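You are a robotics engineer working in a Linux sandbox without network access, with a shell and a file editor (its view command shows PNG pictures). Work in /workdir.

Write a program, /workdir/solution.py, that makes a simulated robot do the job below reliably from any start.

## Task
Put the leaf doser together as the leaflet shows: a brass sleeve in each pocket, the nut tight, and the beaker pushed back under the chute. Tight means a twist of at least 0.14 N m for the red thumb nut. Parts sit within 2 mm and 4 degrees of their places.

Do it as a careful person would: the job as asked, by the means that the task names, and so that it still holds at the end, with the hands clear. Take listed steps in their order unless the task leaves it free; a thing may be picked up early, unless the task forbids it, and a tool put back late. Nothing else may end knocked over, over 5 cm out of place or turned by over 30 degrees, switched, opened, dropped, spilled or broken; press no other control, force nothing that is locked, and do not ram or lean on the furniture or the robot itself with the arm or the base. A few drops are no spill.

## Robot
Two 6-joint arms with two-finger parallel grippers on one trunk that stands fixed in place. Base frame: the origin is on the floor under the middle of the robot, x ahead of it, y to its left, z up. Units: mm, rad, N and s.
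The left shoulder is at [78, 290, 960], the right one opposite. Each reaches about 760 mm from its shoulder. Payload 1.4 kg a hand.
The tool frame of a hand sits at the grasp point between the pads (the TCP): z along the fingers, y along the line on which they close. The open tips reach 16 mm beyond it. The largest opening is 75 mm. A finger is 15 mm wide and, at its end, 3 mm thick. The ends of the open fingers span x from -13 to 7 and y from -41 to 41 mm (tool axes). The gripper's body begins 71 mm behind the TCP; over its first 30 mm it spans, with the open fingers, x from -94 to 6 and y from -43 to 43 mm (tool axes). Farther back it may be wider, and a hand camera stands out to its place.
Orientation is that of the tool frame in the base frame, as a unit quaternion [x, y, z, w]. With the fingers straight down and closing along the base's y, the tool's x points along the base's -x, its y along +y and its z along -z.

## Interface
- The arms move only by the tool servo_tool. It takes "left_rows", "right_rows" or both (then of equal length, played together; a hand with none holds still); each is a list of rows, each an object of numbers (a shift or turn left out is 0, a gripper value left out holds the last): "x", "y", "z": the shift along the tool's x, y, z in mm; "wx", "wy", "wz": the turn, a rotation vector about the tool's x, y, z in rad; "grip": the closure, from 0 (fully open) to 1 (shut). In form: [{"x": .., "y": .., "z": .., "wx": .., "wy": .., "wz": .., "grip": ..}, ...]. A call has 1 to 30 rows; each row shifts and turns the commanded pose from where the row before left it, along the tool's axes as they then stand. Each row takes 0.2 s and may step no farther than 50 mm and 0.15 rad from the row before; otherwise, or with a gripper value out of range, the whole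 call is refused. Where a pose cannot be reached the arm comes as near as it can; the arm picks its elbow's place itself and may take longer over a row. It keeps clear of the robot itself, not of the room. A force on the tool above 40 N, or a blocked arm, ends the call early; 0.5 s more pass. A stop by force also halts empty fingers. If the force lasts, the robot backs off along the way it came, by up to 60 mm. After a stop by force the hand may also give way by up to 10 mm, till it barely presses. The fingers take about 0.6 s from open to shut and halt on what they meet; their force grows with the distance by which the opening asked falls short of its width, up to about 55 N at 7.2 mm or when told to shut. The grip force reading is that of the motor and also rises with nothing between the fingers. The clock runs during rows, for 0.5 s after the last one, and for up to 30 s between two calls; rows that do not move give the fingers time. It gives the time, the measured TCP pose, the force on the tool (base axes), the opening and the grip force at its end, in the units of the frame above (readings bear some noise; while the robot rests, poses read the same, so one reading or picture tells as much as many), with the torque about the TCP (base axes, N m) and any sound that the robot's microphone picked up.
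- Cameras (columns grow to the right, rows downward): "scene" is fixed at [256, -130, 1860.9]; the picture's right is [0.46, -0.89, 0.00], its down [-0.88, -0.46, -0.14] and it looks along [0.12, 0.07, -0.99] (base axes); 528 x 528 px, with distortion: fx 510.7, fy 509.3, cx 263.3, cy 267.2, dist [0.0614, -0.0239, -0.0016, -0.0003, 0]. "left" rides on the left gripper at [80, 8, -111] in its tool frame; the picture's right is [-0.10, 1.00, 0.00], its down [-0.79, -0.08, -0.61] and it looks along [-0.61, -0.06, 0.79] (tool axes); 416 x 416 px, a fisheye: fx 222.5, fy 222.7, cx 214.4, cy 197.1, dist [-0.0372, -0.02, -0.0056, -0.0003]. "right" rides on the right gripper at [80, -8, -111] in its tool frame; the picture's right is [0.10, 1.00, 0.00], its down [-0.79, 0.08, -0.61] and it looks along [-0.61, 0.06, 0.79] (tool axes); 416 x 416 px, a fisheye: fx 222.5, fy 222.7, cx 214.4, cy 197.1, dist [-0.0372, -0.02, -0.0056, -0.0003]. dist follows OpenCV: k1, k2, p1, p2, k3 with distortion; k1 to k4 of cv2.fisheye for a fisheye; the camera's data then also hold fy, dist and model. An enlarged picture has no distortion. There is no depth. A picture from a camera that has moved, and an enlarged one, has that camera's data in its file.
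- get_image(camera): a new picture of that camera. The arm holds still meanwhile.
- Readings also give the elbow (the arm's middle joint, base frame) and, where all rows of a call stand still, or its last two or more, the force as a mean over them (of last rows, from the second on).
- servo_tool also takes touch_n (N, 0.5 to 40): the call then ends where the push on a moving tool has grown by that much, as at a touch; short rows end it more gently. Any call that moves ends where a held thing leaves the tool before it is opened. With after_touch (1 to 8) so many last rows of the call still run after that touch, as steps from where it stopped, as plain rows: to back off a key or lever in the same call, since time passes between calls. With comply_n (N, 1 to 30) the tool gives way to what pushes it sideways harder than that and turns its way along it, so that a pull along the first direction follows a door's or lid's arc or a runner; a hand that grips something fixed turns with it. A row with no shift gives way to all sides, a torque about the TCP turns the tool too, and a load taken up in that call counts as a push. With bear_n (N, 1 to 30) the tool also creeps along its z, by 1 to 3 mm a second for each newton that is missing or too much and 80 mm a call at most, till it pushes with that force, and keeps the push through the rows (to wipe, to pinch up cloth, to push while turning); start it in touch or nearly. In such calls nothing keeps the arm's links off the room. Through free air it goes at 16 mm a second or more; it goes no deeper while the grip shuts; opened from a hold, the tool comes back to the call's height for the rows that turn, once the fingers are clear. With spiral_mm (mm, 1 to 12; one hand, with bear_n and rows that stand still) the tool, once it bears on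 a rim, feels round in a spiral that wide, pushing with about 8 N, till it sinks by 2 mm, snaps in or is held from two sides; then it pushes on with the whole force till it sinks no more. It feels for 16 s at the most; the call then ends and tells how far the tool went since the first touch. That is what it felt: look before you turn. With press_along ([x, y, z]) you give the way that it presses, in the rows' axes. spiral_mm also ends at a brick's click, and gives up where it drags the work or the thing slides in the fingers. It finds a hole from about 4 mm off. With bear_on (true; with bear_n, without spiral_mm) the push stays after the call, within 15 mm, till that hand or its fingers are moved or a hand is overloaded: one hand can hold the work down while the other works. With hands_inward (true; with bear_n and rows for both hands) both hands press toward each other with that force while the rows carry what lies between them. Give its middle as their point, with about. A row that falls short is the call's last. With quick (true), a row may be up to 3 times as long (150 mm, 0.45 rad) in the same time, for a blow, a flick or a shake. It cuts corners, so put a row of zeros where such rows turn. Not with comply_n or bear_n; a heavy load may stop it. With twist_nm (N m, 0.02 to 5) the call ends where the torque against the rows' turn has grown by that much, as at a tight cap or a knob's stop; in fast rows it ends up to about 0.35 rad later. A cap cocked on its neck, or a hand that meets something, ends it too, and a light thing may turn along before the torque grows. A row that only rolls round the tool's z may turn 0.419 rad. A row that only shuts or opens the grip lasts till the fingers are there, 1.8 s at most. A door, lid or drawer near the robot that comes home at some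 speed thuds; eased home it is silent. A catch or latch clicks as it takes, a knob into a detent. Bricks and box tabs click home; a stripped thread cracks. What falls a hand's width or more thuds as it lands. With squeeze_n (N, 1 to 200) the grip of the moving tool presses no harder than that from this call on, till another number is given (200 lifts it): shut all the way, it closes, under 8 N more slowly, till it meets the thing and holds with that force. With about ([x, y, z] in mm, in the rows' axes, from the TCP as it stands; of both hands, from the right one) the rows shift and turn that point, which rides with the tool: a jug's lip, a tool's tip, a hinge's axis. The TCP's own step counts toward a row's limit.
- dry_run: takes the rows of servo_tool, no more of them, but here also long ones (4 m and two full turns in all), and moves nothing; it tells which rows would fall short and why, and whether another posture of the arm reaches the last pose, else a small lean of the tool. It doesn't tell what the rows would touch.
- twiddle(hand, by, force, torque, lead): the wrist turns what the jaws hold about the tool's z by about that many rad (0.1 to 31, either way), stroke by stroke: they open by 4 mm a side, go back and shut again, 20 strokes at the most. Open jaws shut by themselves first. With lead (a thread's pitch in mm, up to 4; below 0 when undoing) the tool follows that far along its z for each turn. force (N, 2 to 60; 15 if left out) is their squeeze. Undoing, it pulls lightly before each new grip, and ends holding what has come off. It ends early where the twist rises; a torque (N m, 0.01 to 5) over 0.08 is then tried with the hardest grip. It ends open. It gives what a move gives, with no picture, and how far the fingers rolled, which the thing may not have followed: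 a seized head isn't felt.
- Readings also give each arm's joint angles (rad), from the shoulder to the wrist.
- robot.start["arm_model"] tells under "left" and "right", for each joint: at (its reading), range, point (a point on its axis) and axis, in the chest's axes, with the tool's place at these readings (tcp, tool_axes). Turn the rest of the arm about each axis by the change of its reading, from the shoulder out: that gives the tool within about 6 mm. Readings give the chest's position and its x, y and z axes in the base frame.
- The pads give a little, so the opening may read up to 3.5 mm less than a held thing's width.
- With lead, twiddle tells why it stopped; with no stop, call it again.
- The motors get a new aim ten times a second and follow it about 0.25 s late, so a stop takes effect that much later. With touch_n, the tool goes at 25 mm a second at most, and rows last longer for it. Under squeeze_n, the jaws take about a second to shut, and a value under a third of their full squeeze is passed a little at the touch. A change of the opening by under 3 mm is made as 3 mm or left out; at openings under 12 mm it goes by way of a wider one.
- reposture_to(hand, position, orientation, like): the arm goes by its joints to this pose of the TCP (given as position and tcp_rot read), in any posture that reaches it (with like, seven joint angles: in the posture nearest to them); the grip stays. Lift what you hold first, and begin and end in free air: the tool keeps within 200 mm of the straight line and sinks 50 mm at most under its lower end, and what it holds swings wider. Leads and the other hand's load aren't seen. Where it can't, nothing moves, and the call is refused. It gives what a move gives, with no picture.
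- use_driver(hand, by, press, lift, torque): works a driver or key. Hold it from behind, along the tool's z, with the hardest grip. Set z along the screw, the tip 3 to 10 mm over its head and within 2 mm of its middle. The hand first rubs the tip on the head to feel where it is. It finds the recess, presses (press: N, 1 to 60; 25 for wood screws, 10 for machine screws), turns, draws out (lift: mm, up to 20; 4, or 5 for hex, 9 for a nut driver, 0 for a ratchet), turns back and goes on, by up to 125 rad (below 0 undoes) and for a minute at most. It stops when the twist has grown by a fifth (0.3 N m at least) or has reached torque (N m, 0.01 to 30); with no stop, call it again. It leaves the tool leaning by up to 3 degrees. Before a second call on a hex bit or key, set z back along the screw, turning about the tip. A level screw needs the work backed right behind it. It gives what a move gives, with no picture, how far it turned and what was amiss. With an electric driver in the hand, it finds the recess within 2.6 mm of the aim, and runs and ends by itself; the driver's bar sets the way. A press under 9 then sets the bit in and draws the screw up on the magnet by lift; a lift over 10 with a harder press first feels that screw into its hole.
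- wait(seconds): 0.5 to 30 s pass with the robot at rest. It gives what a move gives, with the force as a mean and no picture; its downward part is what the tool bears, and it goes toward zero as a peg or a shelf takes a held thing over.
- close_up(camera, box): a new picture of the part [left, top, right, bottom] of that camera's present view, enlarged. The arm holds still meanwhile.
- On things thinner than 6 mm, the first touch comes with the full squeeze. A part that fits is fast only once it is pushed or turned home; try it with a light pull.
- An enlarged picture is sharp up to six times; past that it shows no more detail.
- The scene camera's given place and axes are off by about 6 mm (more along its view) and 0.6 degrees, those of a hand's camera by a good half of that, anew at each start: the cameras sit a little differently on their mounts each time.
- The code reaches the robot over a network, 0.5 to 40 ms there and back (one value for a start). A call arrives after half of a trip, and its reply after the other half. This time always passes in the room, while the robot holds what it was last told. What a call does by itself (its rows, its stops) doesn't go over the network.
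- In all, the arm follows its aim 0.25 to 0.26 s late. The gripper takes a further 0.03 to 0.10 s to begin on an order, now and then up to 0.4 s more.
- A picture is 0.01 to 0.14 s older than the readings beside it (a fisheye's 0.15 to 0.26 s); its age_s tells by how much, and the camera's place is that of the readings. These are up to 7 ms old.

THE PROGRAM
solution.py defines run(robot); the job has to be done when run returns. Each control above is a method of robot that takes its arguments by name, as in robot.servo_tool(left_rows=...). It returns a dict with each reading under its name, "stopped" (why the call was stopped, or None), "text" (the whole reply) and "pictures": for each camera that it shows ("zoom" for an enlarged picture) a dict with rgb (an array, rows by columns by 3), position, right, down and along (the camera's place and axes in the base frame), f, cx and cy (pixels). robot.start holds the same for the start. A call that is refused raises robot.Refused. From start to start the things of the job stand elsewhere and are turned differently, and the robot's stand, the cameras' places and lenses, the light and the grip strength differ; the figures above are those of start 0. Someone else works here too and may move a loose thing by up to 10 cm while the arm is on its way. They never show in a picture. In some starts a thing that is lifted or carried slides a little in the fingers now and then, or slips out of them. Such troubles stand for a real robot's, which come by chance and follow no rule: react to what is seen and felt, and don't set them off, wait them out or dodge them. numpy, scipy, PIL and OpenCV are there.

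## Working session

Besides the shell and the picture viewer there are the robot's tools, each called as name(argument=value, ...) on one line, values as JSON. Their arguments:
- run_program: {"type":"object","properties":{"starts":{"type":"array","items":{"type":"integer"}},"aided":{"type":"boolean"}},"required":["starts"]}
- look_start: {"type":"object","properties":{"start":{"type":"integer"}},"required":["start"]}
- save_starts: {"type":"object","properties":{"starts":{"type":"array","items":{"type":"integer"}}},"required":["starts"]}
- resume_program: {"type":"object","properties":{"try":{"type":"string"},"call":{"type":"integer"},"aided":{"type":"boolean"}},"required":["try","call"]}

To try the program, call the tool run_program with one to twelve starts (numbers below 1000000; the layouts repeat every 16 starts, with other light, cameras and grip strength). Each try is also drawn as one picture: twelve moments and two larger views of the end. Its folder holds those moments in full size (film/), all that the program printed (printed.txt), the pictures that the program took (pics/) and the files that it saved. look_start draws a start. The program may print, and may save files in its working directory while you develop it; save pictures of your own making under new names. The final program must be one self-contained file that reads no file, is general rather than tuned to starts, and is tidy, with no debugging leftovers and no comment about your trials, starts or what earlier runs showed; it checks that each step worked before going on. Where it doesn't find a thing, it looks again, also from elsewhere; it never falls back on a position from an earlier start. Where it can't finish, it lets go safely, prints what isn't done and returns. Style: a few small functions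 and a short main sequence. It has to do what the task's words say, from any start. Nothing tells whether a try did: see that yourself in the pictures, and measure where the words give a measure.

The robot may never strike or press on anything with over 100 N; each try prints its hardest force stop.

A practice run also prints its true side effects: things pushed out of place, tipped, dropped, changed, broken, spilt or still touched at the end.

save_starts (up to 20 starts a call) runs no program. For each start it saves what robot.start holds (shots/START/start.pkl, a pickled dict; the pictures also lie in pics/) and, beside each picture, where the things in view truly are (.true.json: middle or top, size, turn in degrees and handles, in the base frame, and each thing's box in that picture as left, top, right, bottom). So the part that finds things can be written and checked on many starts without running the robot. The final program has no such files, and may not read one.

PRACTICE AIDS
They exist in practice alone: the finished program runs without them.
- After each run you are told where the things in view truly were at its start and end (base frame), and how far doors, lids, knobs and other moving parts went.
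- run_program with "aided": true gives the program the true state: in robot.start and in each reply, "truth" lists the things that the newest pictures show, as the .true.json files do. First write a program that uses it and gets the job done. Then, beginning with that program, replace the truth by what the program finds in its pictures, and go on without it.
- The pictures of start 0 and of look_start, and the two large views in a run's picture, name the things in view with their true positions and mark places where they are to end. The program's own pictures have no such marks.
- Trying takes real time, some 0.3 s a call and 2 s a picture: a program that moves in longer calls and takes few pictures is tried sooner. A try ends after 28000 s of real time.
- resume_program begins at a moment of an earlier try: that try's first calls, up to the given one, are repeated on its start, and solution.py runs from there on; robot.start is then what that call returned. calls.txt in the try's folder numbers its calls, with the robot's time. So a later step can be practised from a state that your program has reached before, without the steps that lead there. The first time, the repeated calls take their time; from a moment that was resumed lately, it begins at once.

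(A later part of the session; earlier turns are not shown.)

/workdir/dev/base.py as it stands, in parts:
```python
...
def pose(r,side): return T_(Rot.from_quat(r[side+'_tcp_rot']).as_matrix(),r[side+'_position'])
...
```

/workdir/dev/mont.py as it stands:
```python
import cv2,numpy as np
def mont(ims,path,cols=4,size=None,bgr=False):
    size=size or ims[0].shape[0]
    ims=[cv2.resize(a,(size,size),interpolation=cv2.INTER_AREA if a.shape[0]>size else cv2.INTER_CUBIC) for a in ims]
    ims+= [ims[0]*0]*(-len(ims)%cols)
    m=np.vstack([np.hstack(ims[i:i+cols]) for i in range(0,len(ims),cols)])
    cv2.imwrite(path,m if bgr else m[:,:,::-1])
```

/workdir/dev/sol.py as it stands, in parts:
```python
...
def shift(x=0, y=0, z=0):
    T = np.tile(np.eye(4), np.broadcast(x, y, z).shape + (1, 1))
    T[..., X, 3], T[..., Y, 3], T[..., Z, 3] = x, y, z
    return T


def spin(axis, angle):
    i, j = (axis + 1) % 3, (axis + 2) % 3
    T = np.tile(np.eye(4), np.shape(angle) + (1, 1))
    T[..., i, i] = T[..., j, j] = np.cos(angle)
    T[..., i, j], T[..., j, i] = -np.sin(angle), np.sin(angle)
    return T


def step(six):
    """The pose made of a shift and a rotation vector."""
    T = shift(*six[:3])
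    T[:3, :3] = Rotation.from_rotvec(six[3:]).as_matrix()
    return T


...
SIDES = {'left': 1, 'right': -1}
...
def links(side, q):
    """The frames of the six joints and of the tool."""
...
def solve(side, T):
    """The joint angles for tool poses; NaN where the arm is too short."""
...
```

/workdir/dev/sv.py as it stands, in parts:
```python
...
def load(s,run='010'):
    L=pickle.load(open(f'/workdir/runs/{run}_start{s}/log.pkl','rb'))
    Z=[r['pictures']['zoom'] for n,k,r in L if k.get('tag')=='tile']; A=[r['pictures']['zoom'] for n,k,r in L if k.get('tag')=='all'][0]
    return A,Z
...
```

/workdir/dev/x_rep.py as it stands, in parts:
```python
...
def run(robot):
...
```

```bash
cd /workdir/dev; export OMP_NUM_THREADS=1; cat > t5.py <<'E'
from dv import *; import base as B
np.set_printoptions(precision=1)
for s in (3,10):
    O=pickle.load(open(f'../runs/011_start{s}/rep.pkl','rb'))
    for side in SIDES:
      for pi in range(4):
        for n in (2,4,8,16):
            o=[a for a in O if a['side']==side and a['pi']==pi and a['n']==n]
            e=np.array([(a['q']-a['goal'])*a['D'][1] for a in o])*1000; c=np.array([a['T'][:3,3]-links(SIDES[side],a['goal'])[-1][:3,3] for a in o])
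            print(s,side[0],pi,'%2d'%n,'q',e.mean(0),e.std(0),'xyz',c.mean(0),c.std(0))
E
python3 t5.py
```

```text
3 l 0  2 q [-0.5 -4.1  6.2  0.4  1.9  0.1] [1.9 2.7 7.6 6.2 1.7 2. ] xyz [-1.4  0.4 -0.3] [0.8 0.6 1.1]
3 l 0  4 q [ 1.  -4.4  7.4  1.  -0.7  1.5] [1.6 1.5 2.6 3.2 2.2 2.4] xyz [-1.5  0.8 -0.3] [0.6 0.4 0.3]
3 l 0  8 q [-1.8 -2.6  3.7  0.2  0.8 -0.9] [1.7 3.1 5.9 5.3 3.  1.9] xyz [-1.2 -0.6 -0. ] [0.4 0.7 0.7]
3 l 0 16 q [-1.4  3.1  4.9  5.2  3.   0.8] [0.9 2.  4.8 5.7 2.6 1.7] xyz [-0.3 -0.  -2.5] [0.6 0.4 1.3]
3 l 1  2 q [-2.   2.2  9.8 10.1 -1.3  4.1] [1.7 3.4 6.8 6.2 2.  2.8] xyz [-0.9 -1.2 -3.6] [1.2 0.7 1.3]
3 l 1  4 q [-0.1  4.9  3.2  4.9 -1.   6.1] [0.7 3.5 3.7 3.  2.4 1.3] xyz [-0.  -0.1 -2.9] [0.7 0.3 0.7]
3 l 1  8 q [-0.7  2.1  5.5  3.3 -0.1  6.7] [0.6 1.8 3.5 2.8 1.6 2.3] xyz [-0.7  0.3 -2.6] [0.5 0.3 0.6]
3 l 1 16 q [ 1.5  7.2  1.6  3.2 -2.4  9.2] [1.2 1.7 3.8 4.2 3.2 1.6] xyz [ 0.1  0.6 -3.9] [0.4 0.4 1. ]
3 l 2  2 q [ 5.6 13.3  3.9 14.6  1.9 12.9] [2.6 3.  4.8 4.  1.4 3.4] xyz [ 0.5  2.7 -5.4] [1. 1. 1.]
3 l 2  4 q [ 6.4 12.1  4.8 14.5  0.  14.8] [1.7 1.6 2.8 2.4 2.  3.3] xyz [ 0.3  2.9 -5.2] [0.6 0.6 0.4]
3 l 2  8 q [ 7.3 11.  10.9 20.8 -0.7 12.1] [1.7 2.1 4.5 3.7 1.  2.2] xyz [-0.1  2.8 -6.1] [0.5 0.4 0.6]
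3 l 2 16 q [11.9 17.7  9.7 25.6 -1.1 14.4] [2.7 4.8 5.2 3.9 2.2 3.3] xyz [ 0.8  4.7 -8. ] [0.8 0.8 0.6]
3 l 3  2 q [ 21.   47.8   9.8  53.4 -20.9   6. ] [1.4 3.8 3.4 7.9 2.6 1.7] xyz [  1.9   5.7 -11.4] [0.5 0.6 0.8]
3 l 3  4 q [ 21.5  47.5   9.7  52.2 -22.1   4.8] [1.7 4.1 2.5 5.8 2.8 2.2] xyz [  1.6   5.7 -11.5] [0.5 0.3 0.6]
3 l 3  8 q [ 23.   49.7  12.8  58.6 -20.6   1.9] [1.5 1.4 2.4 3.1 2.4 1.8] xyz [  1.4   6.7 -12.4] [0.4 0.4 0.3]
3 l 3 16 q [ 28.6  45.9  13.4  57.1 -30.2   6.8] [3.1 5.4 2.8 7.  5.8 3.1] xyz [  1.7   7.9 -11.1] [0.7 0.5 1.4]
3 r 0  2 q [ 1.3 -5.2 12.5  5.9  0.3  0.9] [1.7 4.7 7.5 5.3 2.3 2.3] xyz [-2.   0.3 -1.1] [0.7 0.5 0.6]
3 r 0  4 q [ 3.2 -2.3  7.2  2.6  0.8  1.9] [1.  3.  4.9 4.5 2.7 1.9] xyz [-1.8  1.2 -0.9] [0.6 0.4 1.1]
3 r 0  8 q [ 3.6  1.2 -0.4 -1.9 -0.9  0.6] [1.7 2.6 5.9 3.8 1.8 1.7] xyz [-0.9  1.3 -0.5] [0.8 0.6 0.8]
3 r 0 16 q [3.1 2.7 3.8 4.2 1.6 0.4] [0.9 2.  5.  5.4 2.7 1.6] xyz [-0.7  1.9 -2.3] [0.3 0.5 1.6]
3 r 1  2 q [ 3.9  2.   9.5  7.2  1.1 -0.1] [1.3 3.6 4.5 4.8 2.5 2.2] xyz [-1.7  2.1 -3.6] [0.8 0.5 0.7]
3 r 1  4 q [ 5.   0.3 10.9 11.1 -0.1  2. ] [0.6 3.1 5.3 3.3 1.9 1.5] xyz [-1.2  2.5 -2.8] [0.8 0.4 1. ]
3 r 1  8 q [ 6.8  0.9  7.6  7.3 -1.1  2.5] [1.4 3.2 5.5 5.  2.4 1.9] xyz [-1.4  3.7 -2.4] [0.6 0.7 0.6]
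3 r 1 16 q [10.   6.5  5.3 10.5 -2.5  5.3] [1.1 3.2 2.1 4.3 1.2 2. ] xyz [-0.8  5.2 -4. ] [0.5 0.8 1.2]
3 r 2  2 q [12.9 14.5  8.5 18.1  2.4 12.4] [3.2 2.3 2.1 2.7 2.4 2.9] xyz [ 0.   5.4 -6.7] [0.7 1.  0.7]
3 r 2  4 q [13.  11.7  7.9 15.8  1.3 12.6] [1.1 2.  1.3 2.  2.  0.9] xyz [ 0.1  5.1 -5.7] [0.4 0.5 0.6]
3 r 2  8 q [11.9 10.6 13.8 19.8  1.1  7.9] [1.7 2.5 2.1 1.7 2.3 1.8] xyz [-0.9  4.6 -6.6] [0.5 0.5 0.7]
3 r 2 16 q [12.  14.9 14.3 24.5  2.6  8.2] [1.3 3.6 4.6 4.  2.4 1.6] xyz [-0.4  4.8 -8.1] [0.7 0.3 0.5]
3 r 3  2 q [ 9.5 40.5 -2.  30.4 -4.5  5.6] [2.  2.8 2.  6.1 2.4 2.2] xyz [ 0.5  4.  -9.3] [0.4 0.7 0.7]
3 r 3  4 q [ 9.7 39.1  1.1 30.3 -3.1  4.7] [1.9 5.2 4.8 9.6 2.7 1.7] xyz [-0.3  4.  -9.6] [1.2 0.4 0.2]
3 r 3  8 q [10.6 38.3  0.2 25.8 -2.5  3.3] [1.4 3.2 2.8 4.2 2.2 1.4] xyz [ -0.7   4.5 -10.4] [0.4 0.6 0.6]
3 r 3 16 q [15.6 27.3 -1.9 10.3 -8.8 10.1] [1.8 5.3 1.4 4.9 1.8 1.6] xyz [-1.4  5.6 -8.3] [0.5 0.4 0.9]
10 l 0  2 q [ 1.  -1.4  4.5 -1.6 -0.7  0.6] [2.  2.1 5.7 5.6 1.9 2. ] xyz [-1.2  1.  -0.9] [0.4 1.1 1.1]
10 l 0  4 q [ 0.9 -4.2 11.2  3.2  0.3  0.1] [2.4 2.6 6.9 4.5 2.6 3.4] xyz [-1.9  1.  -1.4] [0.7 1.2 1.3]
10 l 0  8 q [ 1.7 -3.6  5.7 -0.8  0.3  0.1] [1.5 2.8 7.9 6.8 1.2 1.5] xyz [-1.2  1.2 -0. ] [0.6 0.7 1. ]
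10 l 0 16 q [0.6 1.4 8.  6.4 0.9 4. ] [1.6 3.4 7.7 6.7 1.8 1.5] xyz [-0.5  1.  -2.8] [0.6 0.6 0.9]
10 l 1  2 q [ 2.   3.8 10.4  7.8 -4.4  5.8] [2.5 3.3 5.4 3.  3.7 3.3] xyz [-1.1  0.9 -4.7] [0.8 0.9 0.9]
10 l 1  4 q [ 2.   3.6  7.1  6.9 -2.5  7. ] [1.6 2.6 5.8 4.8 1.4 2.6] xyz [-0.3  1.  -3.4] [0.7 0.9 0.7]
10 l 1  8 q [ 1.2  1.1  7.1  3.7 -2.1  6.7] [1.5 2.  2.6 2.5 2.3 2. ] xyz [-1.   0.7 -2.8] [0.5 0.5 0.8]
10 l 1 16 q [ 3.4  5.3  9.1  9.9 -4.3  8.9] [1.7 3.6 7.  5.2 2.8 2.6] xyz [-0.3  1.6 -4.9] [0.8 0.7 1.3]
10 l 2  2 q [ 8.7 13.6  7.3 15.2  0.6 18.8] [4.3 4.8 4.7 3.  2.6 3.4] xyz [-0.6  4.  -6.2] [1.2 1.2 0.9]
10 l 2  4 q [ 7.7 13.1  6.  15.1  0.  18. ] [2.  3.1 4.  3.7 1.7 2.2] xyz [-0.1  3.3 -5.8] [0.7 0.7 0.8]
10 l 2  8 q [ 8.8 11.5 12.9 21.  -1.4 14.3] [1.5 4.4 5.4 4.2 2.5 2.4] xyz [-0.8  3.3 -6.7] [0.8 0.7 0.8]
10 l 2 16 q [13.9 19.5  9.9 25.9 -1.1 18.1] [2.6 3.8 2.8 3.1 1.7 3.2] xyz [ 0.5  5.2 -8.9] [0.5 0.8 0.9]
10 l 3  2 q [ 25.5  44.6   9.3  48.9 -24.7   4.9] [3.1 6.7 4.8 5.  3.1 2.1] xyz [  2.    7.1 -11.2] [1.3 0.9 0.7]
10 l 3  4 q [ 24.9  49.2  11.7  55.9 -24.6   3.4] [3.5 4.9 2.3 6.7 5.2 1.9] xyz [  1.5   6.7 -12.6] [0.5 0.8 0.9]
10 l 3  8 q [ 25.6  49.7  14.6  57.3 -23.1   4.1] [1.  1.8 0.9 3.6 2.4 1.8] xyz [  1.1   7.5 -13.1] [0.3 0.3 0.6]
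10 l 3 16 q [ 31.6  49.   13.9  59.6 -28.7   5.6] [3.4 4.7 3.3 6.9 4.7 1.6] xyz [  2.    9.3 -12. ] [0.8 0.5 1.4]
10 r 0  2 q [ 2.2  0.9  5.4  2.  -1.1  0.4] [2.5 3.5 2.7 1.5 1.9 2.5] xyz [-1.3  0.4 -2. ] [0.6 1.1 1.3]
10 r 0  4 q [ 3.   2.   0.8 -1.6 -3.2  0. ] [1.8 2.6 4.4 3.2 2.1 1.8] xyz [-1.   0.6 -1. ] [0.7 0.8 0.9]
10 r 0  8 q [ 1.   1.7  1.8  0.2 -2.  -1.9] [1.5 2.5 5.7 5.  1.5 1.6] xyz [-0.5 -0.  -1.2] [0.9 0.6 0.6]
10 r 0 16 q [ 3.2  5.3  1.3  3.4 -1.8 -0.7] [1.6 3.7 9.  8.3 2.  2.4] xyz [-0.3  1.4 -2.6] [0.7 0.4 1.2]
10 r 1  2 q [ 2.8  5.6  7.5  6.3 -1.4 -3.1] [2.9 2.9 6.5 7.  3.3 3.8] xyz [-1.2  1.1 -5. ] [0.4 1.2 1.4]
10 r 1  4 q [ 5.   2.4  8.4  8.  -3.5 -1. ] [2.8 2.2 3.2 2.7 2.3 2.3] xyz [-1.2  2.1 -3.5] [0.4 1.2 0.6]
10 r 1  8 q [ 6.6  4.2  4.6  5.5 -4.1 -1.1] [1.4 2.9 5.2 4.1 1.3 1.8] xyz [-0.8  2.9 -3. ] [0.7 0.6 0.3]
10 r 1 16 q [ 9.1  9.   4.8 11.  -4.3  2.6] [1.8 2.7 4.6 4.5 2.5 2.2] xyz [-0.5  4.7 -5.1] [0.4 0.8 1. ]
10 r 2  2 q [12.2 15.5  5.4 13.3  0.9 10.3] [2.6 4.6 6.2 3.  1.6 2.2] xyz [-0.1  4.6 -6.2] [1.1 1.  0.8]
10 r 2  4 q [12.  15.8  4.2 12.8 -0.4  9.1] [1.5 4.3 4.  2.8 0.7 1.7] xyz [ 0.1  4.4 -6.1] [1.1 0.6 0.7]
10 r 2  8 q [10.4 16.1  9.3 16.8  0.7  6.9] [2.  4.5 5.8 5.4 1.8 2.3] xyz [-0.5  3.9 -7.2] [1.  0.5 1. ]
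10 r 2 16 q [11.7 17.7 11.5 24.6 -0.4  8. ] [1.5 2.6 5.4 3.9 1.1 1.9] xyz [ 0.2  4.2 -8.6] [0.9 0.6 0.7]
10 r 3  2 q [10.  40.3 -2.2 27.6 -7.5  2.4] [2.  5.4 3.8 7.  2.3 1.8] xyz [ 0.4  3.8 -9.8] [1.  0.4 0.9]
10 r 3  4 q [ 7.9 41.  -2.2 26.5 -3.7  0.5] [3.3 4.3 3.1 5.8 4.6 2. ] xyz [  0.3   3.2 -10.5] [0.5 1.1 0.8]
10 r 3  8 q [10.7 40.8 -1.8 24.9 -5.   0.4] [2.3 5.1 3.1 8.  2.1 1.7] xyz [ -0.2   4.3 -10.7] [0.7 0.8 1. ]
10 r 3 16 q [ 15.7  29.2  -1.9  11.1 -13.2   5. ] [2.3 6.3 2.4 7.2 2.4 3. ] xyz [-1.1  4.9 -9. ] [0.8 0.6 0.7]
```

```bash
cd /workdir/dev; export OMP_NUM_THREADS=1; cat > t6.py <<'E'
from dv import *; import base as B, os
np.set_printoptions(precision=1)
st=pickle.load(open('../shots/3/start.pkl','rb')); calls=[]
class R:
    start=st
    def servo_tool(s,**k): calls.append(k); return st
os.chdir('/tmp'); exec(open('/workdir/dev/x_rep.py').read()); run(R())
O=pickle.load(open('/workdir/runs/011_start3/rep.pkl','rb'))
for name,f in dict(plain=lambda v:step(v),after=lambda v:step(np.r_[0,0,0,v[3:]])@shift(*v[:3]),r13=lambda v:step(np.r_[v[:3].round(1),v[3:].round(3)]),r14=lambda v:step(np.r_[v[:3].round(1),v[3:].round(4)]),r23=lambda v:step(np.r_[v[:3].round(2),v[3:].round(3)]),
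     eul=lambda v:shift(*v[:3])@spin(X,v[3])@spin(Y,v[4])@spin(Z,v[5])).items():
  for side in SIDES:
    T=B.pose(st,side); C=[]
    for i,k in enumerate(calls):
        for r in k[side+'_rows']: T=T@f(np.array(list(r.values())))
        if i>0 and (i-1)%33: C.append(T)
    o=[a for a in O if a['side']==side]
    e=np.array([(a['q']-solve(SIDES[side],c))*a['D'][1] for a,c in zip(o,C)])*1000
    print(name,side,[e[i*32:i*32+32].mean(0) for i in range(4)])
E
python3 t6.py; ls ../runs/011_start3; head -3 ../runs/011_start3/calls.txt
```

```text
plain left [array([ -5.2, -15.5,  -4.9,  -8.3,  -8.2,  -6.1]), array([ -4.8,  -9.4,  -5.5,  -4.6, -10.7,   0. ]), array([ 3.3,  0. , -3.2,  8.9, -9.5,  7. ]), array([ 19. ,  34.2,   0.9,  45.3, -32.9,  -1.6])]
plain right [array([ -1.7, -14.4,  -4.7,  -7.3,  -9. ,  -5.5]), array([  1.9, -11.1,  -2.2,  -1. , -10.1,  -4.1]), array([ 8. , -0.6,  0.6,  9.5, -7.7,  3.8]), array([  6.8,  22.8, -11.2,  14.2, -14.2,  -0.6])]
after left [array([ -87. ,  182.4, -215.1,  -20.4,   31.7,  -77.5]), array([-314.2,  392.7, -350.8,  116.9,  206.8, -229.8]), array([-674.2,  346.5,  -85.2,  265.4,   41.8, -668.6]), array([-1416.9,   867.3,   150.8,  1694.7,  1314.6,  -850.4])]
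after right [array([-126.4,  161.8, -186.6,   -8. ,   51.5, -114.7]), array([-322.3,  471.4, -450.6,   19. ,  227.2, -226.2]), array([-731.7,  729.6, -411.5,  357.9,   33.8, -735.3]), array([-1308.2,   415.6,   384.6,  1403.9,  1224.1,  -761.6])]
r13 left [array([ -6.7, -20.7,   4.8,   3.3,   2.5,  -9.4]), array([ -8.7, -26.1,  12.4,  18.9,  -4.8,  12.2]), array([-11.1, -31.8,  10.9,  11.4,  -3.3,  -7.9]), array([-10.9,  -0.9,   6. ,  33.5, -14.3,   6.8])]
r13 right [array([ -4.2, -14.2,  -7.9, -10.5,  -9.9,  -2.9]), array([  1.2, -13.3, -19.1, -31.8, -45.2,  13. ]), array([ 22. , -41.7,  -1.2, -66.2, -38.3,  74. ]), array([  34.4,  -75.9,  -32.4, -151. ,  -81.8,   14.5])]
r14 left [array([ -4.3, -15. ,  -7.6, -10.5,  -8.5,  -5.8]), array([ -4.9, -15.4,  -9.7, -14.4,  -9.9,  -1.7]), array([ -1.4, -10.9, -12.5, -12.4, -10.6,  -0.2]), array([  1.6, -10.1,  -6.9,  -8.2, -16. ,  -6.8])]
r14 right [array([ -2.7, -15.6,  -4.8,  -8.4,  -8.6,  -6.2]), array([ -2.7, -15.9,  -7.8, -12.5,  -6.6,  -7.6]), array([ -4.1, -10.8, -10.5, -12. ,  -7.6, -10.2]), array([ -5.4, -16.9,  -8.4, -24.1,  -1. ,  -5.5])]
r23 left [array([ -7.4, -21.3,   7.7,   5.7,   2.8, -10. ]), array([ -8. , -20.7,  18. ,  29.8,  -5.3,  12.8]), array([ -6.6, -21.8,  21.6,  32.3,  -3.5,  -3.4]), array([  5.2,  40.1,  15.5,  84.2, -30. ,  10.1])]
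r23 right [array([ -3. , -12.6,  -8.4,  -9.4, -10.5,  -1.8]), array([  6.1,  -6.6, -15.9, -21.1, -48.8,  16.4]), array([ 33.8, -29. ,   7. , -45.2, -39.5,  85.7]), array([  46.3,  -32.7,  -37.9, -113.3,  -93.5,   16.2])]
eul left [array([ -6.7, -15. ,  -4.8,  -7.5,  -2.7,  10.4]), array([ -8.8,  -7.4, -11.5,  -6.1, -10.3,  49. ]), array([ 19.2,  16.7, -39.2,  10.9,  17.8,  90.5]), array([  72.9,   39.2,   36.8,  117. , -167.5,   75.4])]
eul right [array([ -4.2, -12.6,  -4.4,  -6.3,  -7.4,  11.6]), array([ -5.4, -17.3,  20.4,  29.7,  -3.3,  40.5]), array([ 1.7,  2.4, 30.5, 33.6, 54. , 33.8]), array([-1. , 34.7, -1. , 61.5, -1.1, 79.8])]
calls.txt
film
film.png
pics
printed.txt
rep.pkl
solution.py
1 4.7 s servo_tool
2 8.2 s servo_tool
3 10.1 s servo_tool
```

```bash
cd /workdir/dev; export OMP_NUM_THREADS=1; python3 - <<'E'
s=open('t6.py').read()
a=s.index('for name,f in dict('); b=s.index('.items():')
s=s[:a]+"for name,f in {(i,j):(lambda v,i=i,j=j:step(np.r_[v[:3].round(i),v[3:].round(j)])) for i,j in ((2,4),(3,4),(4,4),(1,5),(2,5))}"+s[b:]
open('t6.py','w').write(s)
E
python3 t6.py
```

```text
(2, 4) left [array([ -4.9, -15.5,  -4.8,  -8.2,  -8.2,  -6.3]), array([ -4. ,  -9.6,  -4.8,  -3.8, -10.5,  -1.1]), array([  3.3,  -0.4,  -2.4,   8.4, -10.9,   4.5]), array([ 18.2,  32.2,   1.3,  42.5, -32.4,  -3.7])]
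(2, 4) right [array([ -1.5, -14. ,  -5.3,  -7.3,  -9.2,  -5.2]), array([  2.2,  -9.2,  -4.7,  -2. , -10.2,  -4.2]), array([ 7.7,  2.1, -2.2,  9. , -8.4,  1.5]), array([  5.4,  24.9, -11.8,  14.2, -11.7,  -3.4])]
(3, 4) left [array([ -5. , -15.5,  -4.9,  -8.3,  -8.1,  -6.4]), array([ -4.6,  -9.7,  -4.6,  -3.7, -10.1,  -1.5]), array([  2.9,  -0.4,  -1.4,   9.4, -10.9,   4.1]), array([ 17.9,  33.9,   0.8,  43.7, -32. ,  -3.7])]
(3, 4) right [array([ -1.8, -14.4,  -4.6,  -7.1,  -9.1,  -5.4]), array([  1.8, -10.9,  -2.7,  -1.8,  -9.9,  -4.4]), array([ 7.7,  0.1, -0.7,  8.5, -8.4,  1.6]), array([  6.8,  22.3, -11. ,  12.4, -13. ,  -3.2])]
(4, 4) left [array([ -5.1, -15.4,  -5. ,  -8.3,  -8.1,  -6.4]), array([ -4.6,  -9.7,  -4.6,  -3.7, -10.1,  -1.5]), array([  2.8,  -0.4,  -1.4,   9.4, -10.9,   4. ]), array([ 17.9,  33.9,   0.8,  43.7, -32. ,  -3.7])]
(4, 4) right [array([ -1.8, -14.4,  -4.6,  -7.1,  -9.1,  -5.4]), array([  1.8, -10.8,  -2.8,  -1.8,  -9.9,  -4.4]), array([ 7.7,  0.1, -0.7,  8.5, -8.4,  1.6]), array([  6.8,  22.3, -11. ,  12.5, -13. ,  -3.2])]
(1, 5) left [array([ -4.4, -15. ,  -7.6, -10.5,  -8.6,  -5.4]), array([ -5.1, -15. , -10.6, -15.3, -10.6,  -0.2]), array([ -0.9, -10.5, -14.2, -12.8,  -9.3,   2.9]), array([  2.8,  -9.7,  -6.8,  -6.3, -16.9,  -4.8])]
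(1, 5) right [array([ -2.7, -15.6,  -4.8,  -8.6,  -8.6,  -6.3]), array([ -2.6, -16.2,  -7.2, -11.6,  -6.9,  -7.2]), array([ -3.8, -11.5,  -9.1, -10.8,  -6.8,  -7.9]), array([ -5.3, -16.4,  -8.6, -22.4,  -2.3,  -2.9])]
(2, 5) left [array([ -5. , -15.6,  -4.8,  -8.2,  -8.3,  -6. ]), array([ -4.2,  -9.2,  -5.6,  -4.6, -11.2,   0.4]), array([ 3.8,  0.1, -4.1,  8. , -9.6,  7.6]), array([ 19.4,  32.6,   1.5,  44.4, -33.3,  -1.7])]
(2, 5) right [array([ -1.5, -13.9,  -5.3,  -7.4,  -9.1,  -5.3]), array([  2.3,  -9.5,  -4. ,  -1.2, -10.4,  -3.7]), array([ 8. ,  1.3, -0.8, 10.1, -7.7,  3.8]), array([  5.6,  25.4, -12. ,  16. , -13. ,  -0.8])]
```

```bash
cd /workdir; export OMP_NUM_THREADS=1; python3 dev/cal2.py 2>&1 | grep -A1 -E " oc rms" | grep -v "^--" | sed 's/bl \[.*//' | head -40; python3 - <<'E'
import pickle
st=pickle.load(open('shots/0/start.pkl','rb'))
print({k:v for k,v in st['pictures']['left'].items() if k!='rgb'})
for s in range(16):
    st=pickle.load(open(f'shots/{s}/start.pkl','rb')); p=st['pictures']['scene']; print(s,p['position'],p['f'],p['rgb'].shape,p.get('model'),st['pictures']['left']['f'],st['pictures']['left']['rgb'].shape[0],st['left_position'],st['right_position'])
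E
```

```text
(0, 'left') oc rms [1.48 1.16 1.74 0.4  0.34 0.1 ] 
   off [-0.6   3.17  7.09  1.68  3.68  1.33] mount [0.88 5.98 4.6 ] [ 0.21 -0.53 -0.4 ] comp [-0.   -0.18 -1.7   1.85  0.96  0.12] 
(0, 'right') oc rms [0.62 0.59 0.66 0.19 0.19 0.14] 
   off [-0.12 -2.07  3.84 -1.91  0.69  0.81] mount [ 3.39  0.25 -3.29] [ 0.27 -0.   -0.16] comp [ 0.    0.09 -0.43  0.24  0.39  0.24] 
(2, 'left') oc rms [0.31 0.76 0.35 0.14 0.11 0.11] 
   off [-0.7  -0.78 -0.13 -0.09  1.5   0.07] mount [-2.35 -2.36  0.12] [0.13 0.14 0.24] comp [-0.    0.05  0.04  0.41 -0.02 -0.01] 
(2, 'right') oc rms [0.65 0.71 0.5  0.2  0.14 0.18] 
   off [ 0.42 -3.05  3.05 -2.62  0.48  1.99] mount [ 2.75 -2.77 -8.87] [ 0.04 -0.32 -0.32] comp [ 0.    0.14 -0.19  0.32  0.92  0.42] 
(7, 'left') oc rms [1.   0.57 1.82 0.23 0.25 0.17] 
   off [ 0.06  0.81 -6.32  1.    0.03  3.34] mount [-0.11  5.61 10.56] [-0.11  0.25  0.34] comp [-0.   -0.03  1.15 -0.8   0.27 -0.21] 
(7, 'right') oc rms [0.45 0.96 0.62 0.13 0.13 0.13] 
   off [ 0.74 -1.94  1.68 -1.17 -1.17  0.41] mount [ 0.48 -0.12  0.52] [-0.49 -0.46 -0.37] comp [-0.    0.1  -0.11  0.29  1.08  0.37] 
(14, 'left') oc rms [0.71 0.71 1.17 0.25 0.12 0.19] 
   off [ 0.42 -1.55  4.27 -1.14 -1.28 -0.22] mount [-0.7   0.09  0.36] [-0.32  0.11  0.12] comp [ 0.    0.07 -0.55  0.71  0.69  0.49] 
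(14, 'right') oc rms [0.6  0.69 0.66 0.18 0.2  0.15] 
   off [ 0.39 -2.11  1.6  -2.12 -0.49 -1.06] mount [ 1.98 -1.66 -1.71] [ 0.46 -0.14 -0.25] comp [ 0.    0.11 -0.02  0.51 -0.25  0.27] 
{'position': array([ 219.9,  156.1, 1121.8]), 'right': array([0.1011, 0.9948, 0.0062]), 'down': array([ 0.775 , -0.0827,  0.6265]), 'along': array([ 0.6238, -0.0585, -0.7794]), 'f': 222.5, 'cx': 214.4, 'cy': 197.1, 'fy': 222.7, 'dist': array([-0.0372, -0.02  , -0.0056, -0.0003]), 'model': 'fisheye', 'age_s': 0.21}
0 [ 256.  -130.  1860.9] 510.7 (528, 528, 3) radial 222.5 416 [302.4, 148.2, 1013.5] [259.0, -84.0, 1013.7]
1 [  61.1 -361.6 2132.1] 691.0 (528, 528, 3) radial 222.5 416 [322.0, 315.7, 1013.3] [270.3, -32.4, 1013.8]
2 [ 274.2  -95.3 1867.2] 495.7 (528, 528, 3) radial 222.5 416 [279.7, 322.1, 1012.9] [397.0, -303.7, 884.5]
3 [ 344.6  -65.6 1848.7] 465.6 (528, 528, 3) radial 222.5 416 [303.5, 144.5, 1014.0] [281.9, -435.4, 1011.1]
4 [ 214.6 -105.3 1879.7] 435.6 (528, 528, 3) radial 222.5 416 [268.4, 292.4, 1012.2] [400.4, -304.0, 884.6]
5 [  37.4  -64.8 2193. ] 549.0 (528, 528, 3) radial 222.5 416 [256.6, 468.6, 1010.8] [265.9, -458.0, 1010.6]
6 [ 225.  -485.6 1680.4] 478.9 (528, 528, 3) radial 222.5 416 [223.5, 506.0, 1011.9] [264.8, -74.9, 1013.0]
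7 [  98.1   62.  2157.7] 686.7 (528, 528, 3) radial 222.5 416 [289.8, 172.2, 1013.1] [264.1, -67.8, 1013.2]
8 [  21.2  695.  1433.6] 705.5 (528, 528, 3) radial 222.5 416 [279.6, 187.4, 1032.8] [261.3, -87.2, 1013.9]
9 [ 193.5   96.2 1873.4] 476.7 (528, 528, 3) radial 222.5 416 [244.6, 486.5, 1011.9] [279.5, -441.9, 1009.3]
10 [  27.7  -80.4 2182.9] 551.6 (528, 528, 3) radial 222.5 416 [251.8, 472.5, 1012.1] [271.8, -451.4, 1010.2]
11 [ 272.8  135.9 1876.1] 539.5 (528, 528, 3) radial 222.5 416 [306.6, 247.4, 1012.3] [398.7, -296.9, 885.2]
12 [ 286.1 -153.7 1871.4] 456.7 (528, 528, 3) radial 222.5 416 [334.0, 276.4, 1013.5] [391.6, -297.5, 885.7]
13 [ 264.1  -86.2 1882.2] 449.4 (528, 528, 3) radial 222.5 416 [216.1, 507.9, 1010.8] [297.3, -408.6, 1011.4]
14 [ 163.4 -143.1 1812.6] 478.0 (528, 528, 3) radial 222.5 416 [274.8, 188.3, 1012.6] [267.5, -64.2, 1013.2]
15 [ 233.7  577.9 1664.1] 593.5 (528, 528, 3) radial 222.5 416 [257.7, 463.9, 1010.7] [299.8, -145.8, 1012.7]
```

View /workdir/runs/011_start10/film.png

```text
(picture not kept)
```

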